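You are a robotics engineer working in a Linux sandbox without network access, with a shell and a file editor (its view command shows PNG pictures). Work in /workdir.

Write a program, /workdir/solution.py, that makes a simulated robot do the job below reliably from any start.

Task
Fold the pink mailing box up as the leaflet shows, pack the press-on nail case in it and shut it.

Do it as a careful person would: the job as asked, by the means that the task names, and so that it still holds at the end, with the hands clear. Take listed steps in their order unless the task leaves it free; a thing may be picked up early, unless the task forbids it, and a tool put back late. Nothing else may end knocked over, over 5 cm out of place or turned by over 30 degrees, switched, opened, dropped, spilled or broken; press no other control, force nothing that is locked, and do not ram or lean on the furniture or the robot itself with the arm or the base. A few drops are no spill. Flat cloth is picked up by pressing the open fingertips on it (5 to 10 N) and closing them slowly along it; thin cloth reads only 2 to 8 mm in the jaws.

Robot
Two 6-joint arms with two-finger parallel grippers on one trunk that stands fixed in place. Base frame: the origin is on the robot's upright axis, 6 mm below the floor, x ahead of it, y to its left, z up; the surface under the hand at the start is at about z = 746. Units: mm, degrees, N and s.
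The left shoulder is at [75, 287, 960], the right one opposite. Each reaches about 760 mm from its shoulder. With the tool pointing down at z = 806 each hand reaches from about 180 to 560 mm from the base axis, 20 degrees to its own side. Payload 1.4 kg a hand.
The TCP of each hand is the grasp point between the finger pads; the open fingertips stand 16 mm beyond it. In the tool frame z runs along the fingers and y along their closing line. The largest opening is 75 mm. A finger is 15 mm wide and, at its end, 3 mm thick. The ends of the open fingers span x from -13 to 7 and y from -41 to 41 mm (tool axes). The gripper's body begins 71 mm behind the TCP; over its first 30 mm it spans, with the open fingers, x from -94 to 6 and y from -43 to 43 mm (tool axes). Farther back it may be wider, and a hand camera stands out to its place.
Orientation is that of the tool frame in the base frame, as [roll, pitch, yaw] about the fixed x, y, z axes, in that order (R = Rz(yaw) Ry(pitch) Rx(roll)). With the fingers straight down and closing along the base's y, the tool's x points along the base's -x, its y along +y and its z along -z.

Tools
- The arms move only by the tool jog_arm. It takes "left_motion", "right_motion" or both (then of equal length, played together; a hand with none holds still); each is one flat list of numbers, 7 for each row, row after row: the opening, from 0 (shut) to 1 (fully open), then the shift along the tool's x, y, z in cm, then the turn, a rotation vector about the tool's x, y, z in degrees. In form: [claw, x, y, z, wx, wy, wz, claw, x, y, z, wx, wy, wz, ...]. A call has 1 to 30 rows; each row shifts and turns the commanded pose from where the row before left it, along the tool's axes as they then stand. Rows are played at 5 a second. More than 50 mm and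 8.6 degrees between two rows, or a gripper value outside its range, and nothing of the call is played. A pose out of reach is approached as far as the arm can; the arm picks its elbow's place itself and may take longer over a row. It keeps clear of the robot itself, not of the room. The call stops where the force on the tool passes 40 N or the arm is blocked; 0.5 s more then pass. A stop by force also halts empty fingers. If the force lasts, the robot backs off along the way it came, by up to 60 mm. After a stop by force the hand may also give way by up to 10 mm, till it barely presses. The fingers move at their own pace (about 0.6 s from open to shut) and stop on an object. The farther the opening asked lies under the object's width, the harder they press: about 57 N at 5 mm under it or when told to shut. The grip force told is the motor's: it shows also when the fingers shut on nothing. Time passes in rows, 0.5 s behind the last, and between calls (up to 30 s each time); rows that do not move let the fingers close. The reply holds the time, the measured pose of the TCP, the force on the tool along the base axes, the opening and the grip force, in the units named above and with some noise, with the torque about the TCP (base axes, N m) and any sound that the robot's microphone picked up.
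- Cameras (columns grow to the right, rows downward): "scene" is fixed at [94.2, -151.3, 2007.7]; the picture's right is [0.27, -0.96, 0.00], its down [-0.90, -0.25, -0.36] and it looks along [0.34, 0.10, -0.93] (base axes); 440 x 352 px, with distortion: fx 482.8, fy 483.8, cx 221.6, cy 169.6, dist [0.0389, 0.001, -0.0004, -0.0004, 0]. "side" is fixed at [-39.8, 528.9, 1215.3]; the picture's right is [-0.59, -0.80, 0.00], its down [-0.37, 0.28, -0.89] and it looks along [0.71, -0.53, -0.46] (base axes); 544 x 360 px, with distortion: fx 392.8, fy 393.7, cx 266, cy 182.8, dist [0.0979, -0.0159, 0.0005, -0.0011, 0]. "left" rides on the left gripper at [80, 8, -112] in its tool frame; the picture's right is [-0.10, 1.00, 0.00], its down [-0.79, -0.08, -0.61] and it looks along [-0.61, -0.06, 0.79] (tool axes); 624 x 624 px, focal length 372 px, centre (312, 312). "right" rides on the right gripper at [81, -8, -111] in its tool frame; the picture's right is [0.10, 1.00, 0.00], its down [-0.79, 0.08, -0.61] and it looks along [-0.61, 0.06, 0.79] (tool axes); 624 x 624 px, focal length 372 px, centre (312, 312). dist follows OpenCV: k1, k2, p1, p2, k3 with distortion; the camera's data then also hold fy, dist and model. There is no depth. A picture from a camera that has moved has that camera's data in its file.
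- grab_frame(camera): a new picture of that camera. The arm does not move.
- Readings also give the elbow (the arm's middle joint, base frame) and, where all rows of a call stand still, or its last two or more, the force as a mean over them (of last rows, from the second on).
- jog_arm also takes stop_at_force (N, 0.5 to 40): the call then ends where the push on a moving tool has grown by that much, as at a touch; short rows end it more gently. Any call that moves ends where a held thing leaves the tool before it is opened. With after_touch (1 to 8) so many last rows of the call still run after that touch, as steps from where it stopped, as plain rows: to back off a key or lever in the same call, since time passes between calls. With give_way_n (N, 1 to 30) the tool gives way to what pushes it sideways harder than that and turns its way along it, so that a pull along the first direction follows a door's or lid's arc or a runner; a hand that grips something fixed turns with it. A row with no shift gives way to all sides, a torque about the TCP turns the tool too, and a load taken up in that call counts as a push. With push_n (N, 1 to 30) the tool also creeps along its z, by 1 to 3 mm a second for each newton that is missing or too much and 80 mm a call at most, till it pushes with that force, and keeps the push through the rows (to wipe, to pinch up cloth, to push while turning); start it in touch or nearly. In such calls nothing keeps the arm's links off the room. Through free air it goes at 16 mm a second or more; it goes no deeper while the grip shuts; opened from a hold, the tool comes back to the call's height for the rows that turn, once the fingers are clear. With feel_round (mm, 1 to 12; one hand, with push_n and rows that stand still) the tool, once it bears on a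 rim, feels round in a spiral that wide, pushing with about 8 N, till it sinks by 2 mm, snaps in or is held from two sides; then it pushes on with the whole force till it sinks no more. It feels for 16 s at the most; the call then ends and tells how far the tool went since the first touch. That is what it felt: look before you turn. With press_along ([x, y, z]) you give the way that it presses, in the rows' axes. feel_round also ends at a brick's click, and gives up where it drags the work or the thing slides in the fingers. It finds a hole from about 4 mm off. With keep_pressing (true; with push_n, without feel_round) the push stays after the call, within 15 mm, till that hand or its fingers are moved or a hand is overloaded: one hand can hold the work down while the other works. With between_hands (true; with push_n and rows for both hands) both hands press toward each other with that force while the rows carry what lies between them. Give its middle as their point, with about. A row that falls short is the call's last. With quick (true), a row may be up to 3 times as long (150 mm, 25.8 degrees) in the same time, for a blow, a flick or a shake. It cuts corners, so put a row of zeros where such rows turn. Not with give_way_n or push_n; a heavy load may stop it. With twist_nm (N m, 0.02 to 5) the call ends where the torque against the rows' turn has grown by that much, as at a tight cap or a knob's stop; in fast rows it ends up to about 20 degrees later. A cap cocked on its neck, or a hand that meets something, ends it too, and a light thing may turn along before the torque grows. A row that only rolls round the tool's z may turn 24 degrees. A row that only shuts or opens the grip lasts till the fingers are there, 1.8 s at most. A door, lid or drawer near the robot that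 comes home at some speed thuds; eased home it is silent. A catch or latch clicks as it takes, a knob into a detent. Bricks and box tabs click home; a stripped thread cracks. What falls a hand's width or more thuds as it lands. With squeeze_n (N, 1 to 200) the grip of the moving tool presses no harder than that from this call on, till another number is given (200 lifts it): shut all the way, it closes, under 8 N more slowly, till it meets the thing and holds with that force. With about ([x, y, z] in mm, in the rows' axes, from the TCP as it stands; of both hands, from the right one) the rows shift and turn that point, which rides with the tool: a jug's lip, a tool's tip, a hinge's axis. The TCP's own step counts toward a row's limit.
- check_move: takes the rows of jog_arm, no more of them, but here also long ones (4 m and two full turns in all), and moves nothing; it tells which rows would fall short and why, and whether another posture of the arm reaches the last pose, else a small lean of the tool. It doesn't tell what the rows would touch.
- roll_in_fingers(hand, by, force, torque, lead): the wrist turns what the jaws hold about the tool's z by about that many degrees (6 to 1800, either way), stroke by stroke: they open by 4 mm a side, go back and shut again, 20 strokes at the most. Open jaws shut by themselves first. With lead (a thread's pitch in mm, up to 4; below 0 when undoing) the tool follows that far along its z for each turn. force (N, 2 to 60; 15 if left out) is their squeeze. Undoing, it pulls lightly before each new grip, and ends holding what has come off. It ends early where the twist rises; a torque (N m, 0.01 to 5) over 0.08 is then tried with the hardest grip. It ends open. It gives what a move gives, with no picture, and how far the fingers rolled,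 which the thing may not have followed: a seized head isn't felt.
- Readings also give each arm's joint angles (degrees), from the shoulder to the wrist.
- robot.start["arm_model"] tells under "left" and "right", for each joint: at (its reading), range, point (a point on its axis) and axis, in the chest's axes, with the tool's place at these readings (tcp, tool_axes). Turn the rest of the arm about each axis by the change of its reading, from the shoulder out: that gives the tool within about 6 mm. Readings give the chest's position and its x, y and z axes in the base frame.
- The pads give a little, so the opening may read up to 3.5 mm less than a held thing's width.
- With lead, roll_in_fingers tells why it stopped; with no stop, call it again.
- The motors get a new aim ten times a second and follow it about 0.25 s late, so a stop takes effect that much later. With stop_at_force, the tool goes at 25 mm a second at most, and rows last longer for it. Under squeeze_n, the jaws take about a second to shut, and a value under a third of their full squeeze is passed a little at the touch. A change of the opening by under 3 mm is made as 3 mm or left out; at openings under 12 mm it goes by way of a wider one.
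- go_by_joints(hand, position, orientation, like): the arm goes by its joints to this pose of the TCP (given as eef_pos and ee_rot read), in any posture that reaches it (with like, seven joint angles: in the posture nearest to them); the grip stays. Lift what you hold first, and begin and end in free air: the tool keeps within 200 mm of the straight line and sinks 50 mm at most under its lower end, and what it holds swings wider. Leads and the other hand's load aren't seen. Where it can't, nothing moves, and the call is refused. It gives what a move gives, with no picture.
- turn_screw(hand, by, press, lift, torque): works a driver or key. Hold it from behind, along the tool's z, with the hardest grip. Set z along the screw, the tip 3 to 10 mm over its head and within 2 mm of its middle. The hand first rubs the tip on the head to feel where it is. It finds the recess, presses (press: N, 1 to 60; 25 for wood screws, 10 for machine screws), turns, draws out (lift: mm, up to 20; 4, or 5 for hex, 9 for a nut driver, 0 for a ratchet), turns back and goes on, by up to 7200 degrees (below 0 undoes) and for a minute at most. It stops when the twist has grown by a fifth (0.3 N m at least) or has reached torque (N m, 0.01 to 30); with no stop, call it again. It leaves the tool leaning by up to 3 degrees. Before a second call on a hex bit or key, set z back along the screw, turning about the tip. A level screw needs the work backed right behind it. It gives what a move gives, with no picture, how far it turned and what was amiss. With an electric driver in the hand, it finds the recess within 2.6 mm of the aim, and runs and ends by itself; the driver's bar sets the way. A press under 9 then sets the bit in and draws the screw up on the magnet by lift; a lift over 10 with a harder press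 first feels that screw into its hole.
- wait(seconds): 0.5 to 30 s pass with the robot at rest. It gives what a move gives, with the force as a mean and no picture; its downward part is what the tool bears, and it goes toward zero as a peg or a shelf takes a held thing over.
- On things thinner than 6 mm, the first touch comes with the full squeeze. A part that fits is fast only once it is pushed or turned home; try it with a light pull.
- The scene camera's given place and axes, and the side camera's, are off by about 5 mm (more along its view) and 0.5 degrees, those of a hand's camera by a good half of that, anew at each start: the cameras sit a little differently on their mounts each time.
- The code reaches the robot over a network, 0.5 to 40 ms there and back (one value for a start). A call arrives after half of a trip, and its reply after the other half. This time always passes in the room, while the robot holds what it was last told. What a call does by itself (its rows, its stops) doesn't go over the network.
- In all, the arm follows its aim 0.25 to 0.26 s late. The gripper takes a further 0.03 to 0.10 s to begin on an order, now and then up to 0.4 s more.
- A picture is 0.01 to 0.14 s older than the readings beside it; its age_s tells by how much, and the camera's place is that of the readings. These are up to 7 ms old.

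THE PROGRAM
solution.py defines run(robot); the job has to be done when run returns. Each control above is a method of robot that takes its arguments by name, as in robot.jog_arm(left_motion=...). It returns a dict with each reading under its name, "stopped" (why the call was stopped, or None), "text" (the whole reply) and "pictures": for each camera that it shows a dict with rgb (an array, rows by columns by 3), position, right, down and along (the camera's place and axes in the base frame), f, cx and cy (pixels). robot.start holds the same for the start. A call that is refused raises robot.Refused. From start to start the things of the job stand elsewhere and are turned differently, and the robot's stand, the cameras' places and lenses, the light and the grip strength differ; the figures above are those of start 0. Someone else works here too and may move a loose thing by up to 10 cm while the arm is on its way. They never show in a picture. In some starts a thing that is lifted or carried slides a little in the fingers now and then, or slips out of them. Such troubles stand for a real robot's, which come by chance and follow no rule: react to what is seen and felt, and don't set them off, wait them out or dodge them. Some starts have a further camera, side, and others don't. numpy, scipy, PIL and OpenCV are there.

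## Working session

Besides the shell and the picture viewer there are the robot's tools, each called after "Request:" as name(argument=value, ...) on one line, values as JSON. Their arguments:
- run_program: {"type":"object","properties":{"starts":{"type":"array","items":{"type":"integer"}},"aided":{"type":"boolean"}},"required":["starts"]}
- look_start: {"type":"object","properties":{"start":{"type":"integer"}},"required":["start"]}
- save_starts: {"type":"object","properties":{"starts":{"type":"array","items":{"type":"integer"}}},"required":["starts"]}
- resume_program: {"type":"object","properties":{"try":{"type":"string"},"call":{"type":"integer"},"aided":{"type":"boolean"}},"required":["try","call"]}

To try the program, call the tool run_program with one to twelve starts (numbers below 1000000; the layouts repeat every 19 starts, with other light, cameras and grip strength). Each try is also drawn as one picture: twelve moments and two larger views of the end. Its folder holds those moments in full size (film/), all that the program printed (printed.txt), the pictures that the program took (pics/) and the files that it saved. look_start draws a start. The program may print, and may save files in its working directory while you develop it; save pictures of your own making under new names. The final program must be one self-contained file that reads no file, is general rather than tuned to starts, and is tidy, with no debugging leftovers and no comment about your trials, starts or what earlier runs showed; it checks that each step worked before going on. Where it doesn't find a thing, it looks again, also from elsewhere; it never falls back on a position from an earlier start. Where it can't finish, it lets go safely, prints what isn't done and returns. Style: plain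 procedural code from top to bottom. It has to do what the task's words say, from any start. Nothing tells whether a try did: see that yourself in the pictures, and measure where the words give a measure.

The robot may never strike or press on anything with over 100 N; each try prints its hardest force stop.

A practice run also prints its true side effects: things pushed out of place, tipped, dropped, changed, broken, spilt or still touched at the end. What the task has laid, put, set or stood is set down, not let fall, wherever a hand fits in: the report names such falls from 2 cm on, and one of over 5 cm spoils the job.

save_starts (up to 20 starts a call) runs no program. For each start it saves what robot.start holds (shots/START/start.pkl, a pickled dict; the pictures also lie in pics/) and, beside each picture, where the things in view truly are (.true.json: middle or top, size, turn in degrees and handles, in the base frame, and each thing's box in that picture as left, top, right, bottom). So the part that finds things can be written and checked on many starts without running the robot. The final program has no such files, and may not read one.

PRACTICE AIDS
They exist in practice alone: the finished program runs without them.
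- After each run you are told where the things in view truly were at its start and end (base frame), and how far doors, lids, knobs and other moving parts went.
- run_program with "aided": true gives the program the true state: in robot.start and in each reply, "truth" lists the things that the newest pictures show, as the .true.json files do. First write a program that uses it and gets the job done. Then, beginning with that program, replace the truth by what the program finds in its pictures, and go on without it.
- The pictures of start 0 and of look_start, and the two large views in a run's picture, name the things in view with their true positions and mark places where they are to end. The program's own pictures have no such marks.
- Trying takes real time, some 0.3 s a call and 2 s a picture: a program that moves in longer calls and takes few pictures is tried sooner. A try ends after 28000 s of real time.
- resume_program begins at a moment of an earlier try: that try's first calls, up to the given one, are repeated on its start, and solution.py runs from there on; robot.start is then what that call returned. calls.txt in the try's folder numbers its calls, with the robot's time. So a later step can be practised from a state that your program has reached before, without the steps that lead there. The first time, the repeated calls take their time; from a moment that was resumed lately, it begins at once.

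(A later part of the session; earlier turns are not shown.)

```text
truly, at the start (base frame, mm): pink mailing box middle [499.0, -32.0, 750.0], turned 17.0 degrees; press-on nail case middle [598.0, -318.0, 759.0], turned 46.0 degrees; pink mailing box inside top [499.0, -31.0, 751.0], turned 17.0 degrees; pink mailing box left lid wing middle [353.0, 111.0, 750.0], turned to 0.0 degrees (shut 90.0, open 0.0); pink mailing box left back ear middle [370.0, 23.0, 750.0], turned to 0.0 degrees (shut 90.0, open 0.0); pink mailing box left side middle [396.0, -64.0, 750.0], turned to 0.0 degrees (shut 90.0, open 0.0); pink mailing box lid middle [448.0, 136.0, 750.0], turned to 0.0 degrees (shut 90.0, open 0.0); pink mailing box back wall middle [473.0, 55.0, 750.0], turned to -0.0 degrees (shut 90.0, open 0.0); pink mailing box lid flap middle [424.0, 214.0, 750.0], turned to 0.0 degrees (shut 90.0, open 0.0); pink mailing box left front ear middle [423.0, -152.0, 750.0], turned to -0.0 degrees (shut 90.0, open 0.0); pink mailing box right lid wing middle [541.0, 168.0, 750.0], turned to 0.0 degrees (shut 90.0, open 0.0); pink mailing box front wall middle [525.0, -119.0, 750.0], turned to -0.0 degrees (shut 90.0, open 0.0); pink mailing box right back ear middle [576.0, 85.0, 750.0], turned to 0.0 degrees (shut 90.0, open 0.0); pink mailing box wall top middle [533.0, -143.0, 750.0], turned to -0.0 degrees (shut 90.0, open 0.0); pink mailing box right side middle [603.0, -1.0, 750.0], turned to 0.0 degrees (shut 90.0, open 0.0); pink mailing box inner wall middle [540.0, -166.0, 750.0], turned to 0.0 degrees (shut 90.0, open 0.0)
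truly, at the end (base frame, mm): pink mailing box middle [417.0, -11.0, 750.0], turned 13.0 degrees; press-on nail case middle [412.0, -5.0, 762.0], turned 16.0 degrees; pink mailing box inside top [417.0, -10.0, 751.0], turned 13.0 degrees; pink mailing box left front ear middle [374.0, -89.0, 771.0], turned to 89.5 degrees (shut 90.0, open 0.0); pink mailing box wall top middle [432.0, -76.0, 793.0], turned to 90.7 degrees (shut 90.0, open 0.0); pink mailing box front wall middle [433.0, -79.0, 771.0], turned to 89.3 degrees (shut 90.0, open 0.0); pink mailing box inner wall middle [431.0, -72.0, 771.0], turned to 88.4 degrees (shut 90.0, open 0.0); pink mailing box back wall middle [401.0, 57.0, 771.0], turned to 87.2 degrees (shut 90.0, open 0.0); pink mailing box lid flap middle [430.0, -67.0, 772.0], turned to 85.1 degrees (shut 90.0, open 0.0); pink mailing box left back ear middle [342.0, 39.0, 771.0], turned to 89.3 degrees (shut 90.0, open 0.0); pink mailing box left side middle [333.0, -31.0, 771.0], turned to 89.4 degrees (shut 90.0, open 0.0); pink mailing box left lid wing middle [338.0, -24.0, 775.0], turned to 98.0 degrees (shut 90.0, open 0.0); pink mailing box right back ear middle [463.0, 67.0, 771.0], turned to 89.3 degrees (shut 90.0, open 0.0); pink mailing box lid middle [416.0, -4.0, 791.0], turned to 94.5 degrees (shut 90.0, open 0.0); pink mailing box right front ear middle [490.0, -62.0, 771.0], turned to 89.5 degrees (shut 90.0, open 0.0); pink mailing box right lid wing middle [494.0, 12.0, 775.0], turned to 96.8 degrees (shut 90.0, open 0.0)
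truly, parts that move: pink mailing box left lid wing turns from 90 (shut) to 0 (open) degrees: 0 at the start, 0 to 172 on the way, 98 at the end; pink mailing box left back ear turns from 90 (shut) to 0 (open) degrees: 0 at the start, -10.8 to 172 on the way, 89.3 at the end; pink mailing box left side turns from 90 (shut) to 0 (open) degrees: 0 at the start, 0 to 139.6 on the way, 89.4 at the end; pink mailing box lid turns from 90 (shut) to 0 (open) degrees: 0 at the start, 0 to 94.5 on the way, 94.5 at the end; pink mailing box back wall turns from 90 (shut) to 0 (open) degrees: -0 at the start, -0.6 to 90.7 on the way, 87.2 at the end; pink mailing box lid flap turns from 90 (shut) to 0 (open) degrees: 0 at the start, 0 to 136.1 on the way, 85.1 at the end; pink mailing box left front ear turns from 90 (shut) to 0 (open) degrees: -0 at the start, -10.9 to 172 on the way, 89.5 at the end; pink mailing box right lid wing turns from 90 (shut) to 0 (open) degrees: 0 at the start, 0 to 172 on the way, 96.8 at the end

start 82: the program ran to its end; ended at 1072 s after 498 calls; force stops 0; side effects: none; picture: runs/104_start82/film.png
truly, at the start (base frame, mm): pink mailing box middle [379.0, 115.0, 739.0], turned -142.0 degrees; press-on nail case middle [594.0, -145.0, 748.0], turned -158.0 degrees; pink mailing box inside top [380.0, 114.0, 740.0], turned -142.0 degrees; pink mailing box right back ear middle [350.0, -22.0, 739.0], turned to 0.0 degrees (shut 90.0, open 0.0); pink mailing box right lid wing middle [413.0, -86.0, 739.0], turned to 0.0 degrees (shut 90.0, open 0.0); pink mailing box wall top middle [307.0, 206.0, 739.0], turned to -0.0 degrees (shut 90.0, open 0.0); pink mailing box front wall middle [323.0, 187.0, 739.0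], turned to -0.0 degrees (shut 90.0, open 0.0); pink mailing box inner wall middle [292.0, 225.0, 739.0], turned to 0.0 degrees (shut 90.0, open 0.0); pink mailing box left front ear middle [406.0, 255.0, 739.0], turned to -0.0 degrees (shut 90.0, open 0.0); pink mailing box right side middle [294.0, 48.0, 739.0], turned to 0.0 degrees (shut 90.0, open 0.0); pink mailing box right front ear middle [237.0, 121.0, 739.0], turned to -0.0 degrees (shut 90.0, open 0.0); pink mailing box left side middle [464.0, 182.0, 739.0], turned to 0.0 degrees (shut 90.0, open 0.0); pink mailing box lid middle [488.0, -23.0, 739.0], turned to 0.0 degrees (shut 90.0, open 0.0); pink mailing box back wall middle [435.0, 44.0, 739.0], turned to -0.0 degrees (shut 90.0, open 0.0); leaflet middle [526.0, 402.0, 870.0], turned -35.0 degrees; pink mailing box lid flap middle [539.0, -87.0, 739.0], turned to 0.0 degrees (shut 90.0, open 0.0)
truly, at the end (base frame, mm): pink mailing box middle [431.0, -34.0, 739.0], turned 14.0 degrees; press-on nail case middle [431.0, -28.0, 751.0], turned -164.0 degrees; pink mailing box inside top [430.0, -32.0, 740.0], turned 14.0 degrees; leaflet middle [526.0, 402.0, 870.0], turned -35.0 degrees; pink mailing box left front ear middle [389.0, -113.0, 761.0], turned to 89.5 degrees (shut 90.0, open 0.0); pink mailing box wall top middle [447.0, -98.0, 782.0], turned to 87.3 degrees (shut 90.0, open 0.0); pink mailing box front wall middle [448.0, -101.0, 760.0], turned to 89.3 degrees (shut 90.0, open 0.0); pink mailing box left side middle [347.0, -56.0, 760.0], turned to 89.3 degrees (shut 90.0, open 0.0); pink mailing box inner wall middle [446.0, -94.0, 761.0], turned to 91.8 degrees (shut 90.0, open 0.0); pink mailing box left lid wing middle [352.0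, -50.0, 765.0], turned to 97.3 degrees (shut 90.0, open 0.0); pink mailing box lid flap middle [445.0, -90.0, 763.0], turned to 85.8 degrees (shut 90.0, open 0.0); pink mailing box back wall middle [413.0, 34.0, 760.0], turned to 87.2 degrees (shut 90.0, open 0.0); pink mailing box lid middle [429.0, -27.0, 781.0], turned to 93.7 degrees (shut 90.0, open 0.0); pink mailing box left back ear middle [354.0, 14.0, 760.0], turned to 89.4 degrees (shut 90.0, open 0.0); pink mailing box right front ear middle [505.0, -83.0, 761.0], turned to 89.5 degrees (shut 90.0, open 0.0); pink mailing box right back ear middle [475.0, 45.0, 760.0], turned to 89.4 degrees (shut 90.0, open 0.0)
truly, parts that move: pink mailing box right back ear turns from 90 (shut) to 0 (open) degrees: 0 at the start, -24.5 to 172 on the way, 89.4 at the end; pink mailing box right lid wing turns from 90 (shut) to 0 (open) degrees: 0 at the start, 0 to 172 on the way, 97.3 at the end; pink mailing box wall top turns from 90 (shut) to 0 (open) degrees: -0 at the start, -0.1 to 91 on the way, 87.3 at the end; pink mailing box front wall turns from 90 (shut) to 0 (open) degrees: -0 at the start, -1.5 to 91.1 on the way, 89.3 at the end; pink mailing box inner wall turns from 90 (shut) to 0 (open) degrees: 0 at the start, 0 to 124.4 on the way, 91.8 at the end; pink mailing box left front ear turns from 90 (shut) to 0 (open) degrees: -0 at the start, -15.2 to 172 on the way, 89.5 at the end; pink mailing box right side turns from 90 (shut) to 0 (open) degrees: 0 at the start, 0 to 144.7 on the way, 89.3 at the end; pink mailing box right front ear turns from 90 (shut) to 0 (open) degrees: -0 at the start, -24.5 to 172 on the way, 89.5 at the end

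start 83: the program ran to its end; ended at 1020 s after 476 calls; force stops 0; side effects: none; picture: runs/104_start83/film.png
truly, at the start (base frame, mm): pink mailing box middle [517.0, 9.0, 734.0], turned 48.0 degrees; press-on nail case middle [643.0, -288.0, 744.0], turned -94.0 degrees; pink mailing box inside top [515.0, 11.0, 736.0], turned 48.0 degrees; pink mailing box left lid wing middle [318.0, 56.0, 734.0], turned to 0.0 degrees (shut 90.0, open 0.0); pink mailing box lid middle [386.0, 127.0, 734.0], turned to 0.0 degrees (shut 90.0, open 0.0); pink mailing box lid flap middle [325.0, 182.0, 734.0], turned to 0.0 degrees (shut 90.0, open 0.0); pink mailing box left back ear middle [377.0, -10.0, 734.0], turned to 0.0 degrees (shut 90.0, open 0.0); pink mailing box back wall middle [449.0, 70.0, 734.0], turned to -0.0 degrees (shut 90.0, open 0.0); pink mailing box right lid wing middle [449.0, 202.0, 734.0], turned to 0.0 degrees (shut 90.0, open 0.0); pink mailing box right back ear middle [522.0, 150.0, 734.0], turned to 0.0 degrees (shut 90.0, open 0.0); pink mailing box left side middle [444.0, -71.0, 734.0], turned to 0.0 degrees (shut 90.0, open 0.0); pink mailing box right side middle [589.0, 90.0, 734.0], turned to 0.0 degrees (shut 90.0, open 0.0); pink mailing box left front ear middle [513.0, -133.0, 734.0], turned to -0.0 degrees (shut 90.0, open 0.0); pink mailing box front wall middle [584.0, -51.0, 734.0], turned to -0.0 degrees (shut 90.0, open 0.0); pink mailing box wall top middle [602.0, -68.0, 734.0], turned to -0.0 degrees (shut 90.0, open 0.0); pink mailing box right front ear middle [658.0, 28.0, 734.0], turned to -0.0 degrees (shut 90.0, open 0.0)
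truly, at the end (base frame, mm): pink mailing box middle [437.0, -21.0, 734.0], turned 17.0 degrees; press-on nail case middle [434.0, -17.0, 747.0], turned 17.0 degrees; pink mailing box inside top [436.0, -19.0, 736.0], turned 17.0 degrees; pink mailing box left front ear middle [398.0, -101.0, 756.0], turned to 89.5 degrees (shut 90.0, open 0.0); pink mailing box wall top middle [456.0, -84.0, 778.0], turned to 90.2 degrees (shut 90.0, open 0.0); pink mailing box left side middle [354.0, -46.0, 756.0], turned to 89.4 degrees (shut 90.0, open 0.0); pink mailing box front wall middle [456.0, -88.0, 756.0], turned to 89.3 degrees (shut 90.0, open 0.0); pink mailing box left lid wing middle [359.0, -39.0, 761.0], turned to 98.3 degrees (shut 90.0, open 0.0); pink mailing box inner wall middle [454.0, -81.0, 756.0], turned to 88.9 degrees (shut 90.0, open 0.0); pink mailing box lid flap middle [453.0, -76.0, 759.0], turned to 86.0 degrees (shut 90.0, open 0.0); pink mailing box back wall middle [417.0, 46.0, 756.0], turned to 87.1 degrees (shut 90.0, open 0.0); pink mailing box left back ear middle [358.0, 24.0, 756.0], turned to 89.3 degrees (shut 90.0, open 0.0); pink mailing box lid middle [435.0, -14.0, 777.0], turned to 93.5 degrees (shut 90.0, open 0.0); pink mailing box right back ear middle [478.0, 60.0, 756.0], turned to 89.3 degrees (shut 90.0, open 0.0); pink mailing box right front ear middle [513.0, -67.0, 756.0], turned to 89.5 degrees (shut 90.0, open 0.0); pink mailing box right lid wing middle [512.0, 6.0, 761.0], turned to 97.4 degrees (shut 90.0, open 0.0)
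truly, parts that move: pink mailing box left lid wing turns from 90 (shut) to 0 (open) degrees: 0 at the start, 0 to 172 on the way, 98.3 at the end; pink mailing box lid turns from 90 (shut) to 0 (open) degrees: 0 at the start, 0 to 93.5 on the way, 93.5 at the end; pink mailing box lid flap turns from 90 (shut) to 0 (open) degrees: 0 at the start, 0 to 133.6 on the way, 86 at the end; pink mailing box left back ear turns from 90 (shut) to 0 (open) degrees: 0 at the start, -14.9 to 172 on the way, 89.3 at the end; pink mailing box back wall turns from 90 (shut) to 0 (open) degrees: -0 at the start, -0.7 to 90.8 on the way, 87.1 at the end; pink mailing box right lid wing turns from 90 (shut) to 0 (open) degrees: 0 at the start, 0 to 172 on the way, 97.4 at the end; pink mailing box right back ear turns from 90 (shut) to 0 (open) degrees: 0 at the start, -4.8 to 172 on the way, 89.3 at the end; pink mailing box left side turns from 90 (shut) to 0 (open) degrees: 0 at the start, 0 to 141.6 on the way, 89.4 at the end

start 84: the program ran to its end; ended at 1021 s after 483 calls; force stops 0; side effects: none; picture: runs/104_start84/film.png
truly, at the start (base frame, mm): pink mailing box middle [404.0, 152.0, 746.0], turned 61.0 degrees; press-on nail case middle [563.0, -47.0, 756.0], turned -124.0 degrees; pink mailing box inside top [403.0, 153.0, 748.0], turned 61.0 degrees; pink mailing box back wall middle [325.0, 196.0, 746.0], turned to -0.0 degrees (shut 90.0, open 0.0); pink mailing box lid middle [250.0, 237.0, 746.0], turned to 0.0 degrees (shut 90.0, open 0.0); pink mailing box right back ear middle [377.0, 290.0, 746.0], turned to 0.0 degrees (shut 90.0, open 0.0); pink mailing box right lid wing middle [295.0, 324.0, 746.0], turned to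 0.0 degrees (shut 90.0, open 0.0); pink mailing box right side middle [456.0, 247.0, 746.0], turned to 0.0 degrees (shut 90.0, open 0.0); pink mailing box left back ear middle [273.0, 101.0, 746.0], turned to 0.0 degrees (shut 90.0, open 0.0); pink mailing box left lid wing middle [200.0, 152.0, 746.0], turned to 0.0 degrees (shut 90.0, open 0.0); pink mailing box lid flap middle [179.0, 276.0, 746.0], turned to 0.0 degrees (shut 90.0, open 0.0); pink mailing box left side middle [352.0, 57.0, 746.0], turned to 0.0 degrees (shut 90.0, open 0.0); pink mailing box front wall middle [484.0, 108.0, 746.0], turned to -0.0 degrees (shut 90.0, open 0.0); pink mailing box right front ear middle [537.0, 202.0, 746.0], turned to -0.0 degrees (shut 90.0, open 0.0); pink mailing box wall top middle [505.0, 96.0, 746.0], turned to -0.0 degrees (shut 90.0, open 0.0); leaflet middle [587.0, 396.0, 878.0], turned -52.0 degrees
truly, at the end (base frame, mm): pink mailing box middle [429.0, -23.0, 746.0], turned 13.0 degrees; press-on nail case middle [432.0, -15.0, 759.0], turned -166.0 degrees; pink mailing box inside top [429.0, -22.0, 748.0], turned 13.0 degrees; pink mailing box left front ear middle [386.0, -101.0, 768.0], turned to 89.5 degrees (shut 90.0, open 0.0); pink mailing box wall top middle [444.0, -88.0, 790.0], turned to 88.0 degrees (shut 90.0, open 0.0); leaflet middle [587.0, 396.0, 878.0], turned -52.0 degrees; pink mailing box front wall middle [445.0, -91.0, 768.0], turned to 89.3 degrees (shut 90.0, open 0.0); pink mailing box inner wall middle [443.0, -84.0, 769.0], turned to 91.1 degrees (shut 90.0, open 0.0); pink mailing box lid flap middle [442.0, -80.0, 771.0], turned to 86.1 degrees (shut 90.0, open 0.0); pink mailing box left side middle [345.0, -43.0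, 768.0], turned to 89.2 degrees (shut 90.0, open 0.0); pink mailing box left lid wing middle [351.0, -37.0, 773.0], turned to 98.2 degrees (shut 90.0, open 0.0); pink mailing box left back ear middle [354.0, 27.0, 768.0], turned to 89.3 degrees (shut 90.0, open 0.0); pink mailing box back wall middle [414.0, 45.0, 768.0], turned to 87.1 degrees (shut 90.0, open 0.0); pink mailing box lid middle [428.0, -17.0, 789.0], turned to 93.4 degrees (shut 90.0, open 0.0); pink mailing box right back ear middle [476.0, 55.0, 768.0], turned to 89.3 degrees (shut 90.0, open 0.0); pink mailing box right front ear middle [502.0, -75.0, 768.0], turned to 89.5 degrees (shut 90.0, open 0.0)
truly, parts that move: pink mailing box back wall turns from 90 (shut) to 0 (open) degrees: -0 at the start, -0.6 to 90.8 on the way, 87.1 at the end; pink mailing box lid turns from 90 (shut) to 0 (open) degrees: 0 at the start, -0.1 to 93.4 on the way, 93.4 at the end; pink mailing box right back ear turns from 90 (shut) to 0 (open) degrees: 0 at the start, -18.4 to 172 on the way, 89.3 at the end; pink mailing box right lid wing turns from 90 (shut) to 0 (open) degrees: 0 at the start, 0 to 172 on the way, 95 at the end; pink mailing box right side turns from 90 (shut) to 0 (open) degrees: 0 at the start, 0 to 144.4 on the way, 89.2 at the end; pink mailing box left back ear turns from 90 (shut) to 0 (open) degrees: 0 at the start, -8.1 to 172 on the way, 89.3 at the end; pink mailing box left lid wing turns from 90 (shut) to 0 (open) degrees: 0 at the start, 0 to 172 on the way, 98.2 at the end; pink mailing box lid flap turns from 90 (shut) to 0 (open) degrees: 0 at the start, 0 to 131.4 on the way, 86.1 at the end

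start 85: the program ran to its end; ended at 1088 s after 524 calls; force stops 0; side effects: none; picture: runs/104_start85/film.png
truly, at the start (base frame, mm): pink mailing box middle [426.0, -8.0, 732.0], turned 30.0 degrees; press-on nail case middle [610.0, -260.0, 741.0], turned 13.0 degrees; pink mailing box inside top [425.0, -6.0, 733.0], turned 30.0 degrees; pink mailing box left lid wing middle [251.0, 98.0, 732.0], turned to 0.0 degrees (shut 90.0, open 0.0); pink mailing box left back ear middle [287.0, 16.0, 732.0], turned to 0.0 degrees (shut 90.0, open 0.0); pink mailing box lid middle [337.0, 145.0, 732.0], turned to 0.0 degrees (shut 90.0, open 0.0); pink mailing box back wall middle [380.0, 71.0, 732.0], turned to -0.0 degrees (shut 90.0, open 0.0); pink mailing box lid flap middle [297.0, 215.0, 732.0], turned to 0.0 degrees (shut 90.0, open 0.0); pink mailing box left side middle [332.0, -62.0, 732.0], turned to 0.0 degrees (shut 90.0, open 0.0); pink mailing box right lid wing middle [421.0, 196.0, 732.0], turned to 0.0 degrees (shut 90.0, open 0.0); pink mailing box right back ear middle [474.0, 124.0, 732.0], turned to 0.0 degrees (shut 90.0, open 0.0); pink mailing box left front ear middle [379.0, -142.0, 732.0], turned to -0.0 degrees (shut 90.0, open 0.0); pink mailing box right side middle [519.0, 47.0, 732.0], turned to 0.0 degrees (shut 90.0, open 0.0); pink mailing box front wall middle [471.0, -86.0, 732.0], turned to -0.0 degrees (shut 90.0, open 0.0); pink mailing box wall top middle [484.0, -108.0, 732.0], turned to -0.0 degrees (shut 90.0, open 0.0); pink mailing box inner wall middle [496.0, -129.0, 732.0], turned to 0.0 degrees (shut 90.0, open 0.0)
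truly, at the end (base frame, mm): pink mailing box middle [416.0, -6.0, 732.0], turned 16.0 degrees; press-on nail case middle [418.0, 0.0, 744.0], turned 16.0 degrees; pink mailing box inside top [415.0, -5.0, 733.0], turned 16.0 degrees; pink mailing box left front ear middle [376.0, -86.0, 754.0], turned to 89.5 degrees (shut 90.0, open 0.0); pink mailing box wall top middle [434.0, -70.0, 775.0], turned to 88.3 degrees (shut 90.0, open 0.0); pink mailing box back wall middle [396.0, 61.0, 753.0], turned to 87.1 degrees (shut 90.0, open 0.0); pink mailing box front wall middle [435.0, -73.0, 753.0], turned to 89.3 degrees (shut 90.0, open 0.0); pink mailing box left back ear middle [337.0, 40.0, 754.0], turned to 89.3 degrees (shut 90.0, open 0.0); pink mailing box inner wall middle [433.0, -66.0, 754.0], turned to 90.8 degrees (shut 90.0, open 0.0); pink mailing box lid flap middle [431.0, -62.0, 756.0], turned to 86.1 degrees (shut 90.0, open 0.0); pink mailing box left side middle [332.0, -30.0, 753.0], turned to 89.2 degrees (shut 90.0, open 0.0); pink mailing box left lid wing middle [338.0, -24.0, 758.0], turned to 97.8 degrees (shut 90.0, open 0.0); pink mailing box right back ear middle [457.0, 74.0, 753.0], turned to 89.3 degrees (shut 90.0, open 0.0); teal towel middle [423.0, 582.0, 759.0], its own corners [[325.0, 667.0, 731.0], [441.0, 582.0, 731.0], [557.0, 582.0, 731.0], [366.0, 616.0, 795.0]], 17% lying open; pink mailing box lid middle [414.0, 0.0, 774.0], turned to 93.4 degrees (shut 90.0, open 0.0); pink mailing box right front ear middle [491.0, -53.0, 754.0], turned to 89.5 degrees (shut 90.0, open 0.0)
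truly, parts that move: pink mailing box left lid wing turns from 90 (shut) to 0 (open) degrees: 0 at the start, 0 to 172 on the way, 97.8 at the end; pink mailing box left back ear turns from 90 (shut) to 0 (open) degrees: 0 at the start, -15.8 to 172 on the way, 89.3 at the end; pink mailing box lid turns from 90 (shut) to 0 (open) degrees: 0 at the start, 0 to 93.5 on the way, 93.4 at the end; pink mailing box back wall turns from 90 (shut) to 0 (open) degrees: -0 at the start, -0.6 to 90.7 on the way, 87.1 at the end; pink mailing box lid flap turns from 90 (shut) to 0 (open) degrees: 0 at the start, 0 to 135.7 on the way, 86.1 at the end; pink mailing box left side turns from 90 (shut) to 0 (open) degrees: 0 at the start, -0.1 to 141.7 on the way, 89.2 at the end; pink mailing box right lid wing turns from 90 (shut) to 0 (open) degrees: 0 at the start, 0 to 172 on the way, 93.9 at the end; pink mailing box right back ear turns from 90 (shut) to 0 (open) degrees: 0 at the start, -21.7 to 172 on the way, 89.3 at the end
```

View /workdir/runs/104_start78/film.png

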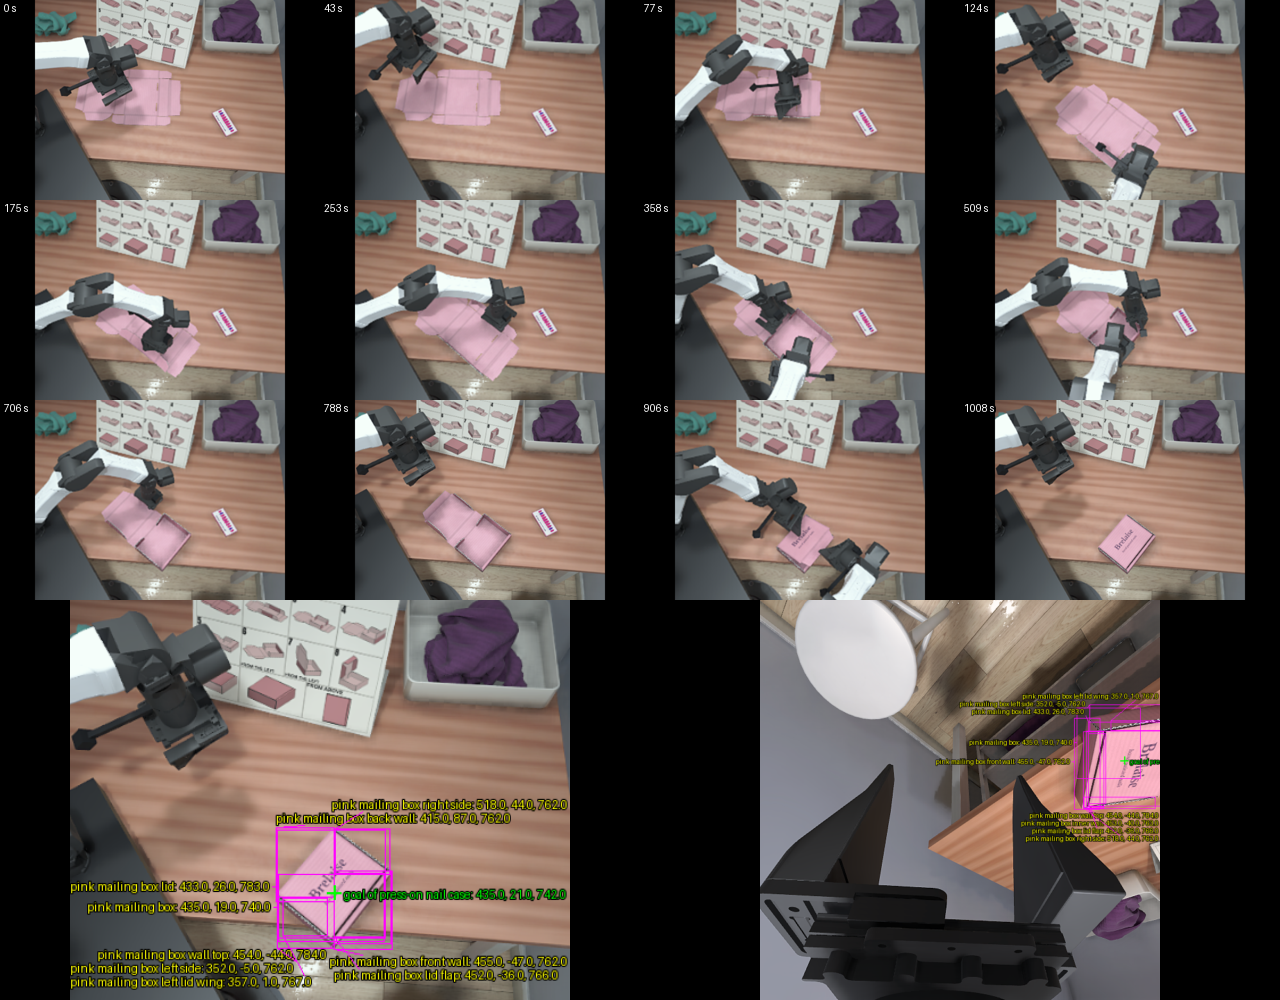

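```bash
cd /workdir; ls runs/104_start78 runs/104_start78/film; for s in 76 77 78 79 80 81 82 83 84 85; do echo "== $s"; cat runs/104_start$s/printed.txt; done; head -5 runs/104_start78/calls.txt | cut -c1-300
```

```text
runs/104_start78:
calls.txt
film
film.png
pics
printed.txt
solution.py

runs/104_start78/film:
00_0s.png
01_43s.png
02_77s.png
03_124s.png
04_175s.png
05_253s.png
06_358s.png
07_509s.png
08_706s.png
09_788s.png
10_906s.png
11_1008s.png
== 76
== 77
Trouble with making room: it does not look done
Trouble with the right side: it does not look done
== 78
== 79
== 80
== 81
== 82
== 83
== 84
== 85
1 0.8 s go_by_joints
2 1.5 s go_by_joints
3 2.6 s jog_arm
4 3.7 s jog_arm
5 3.7 s grab_frame
```

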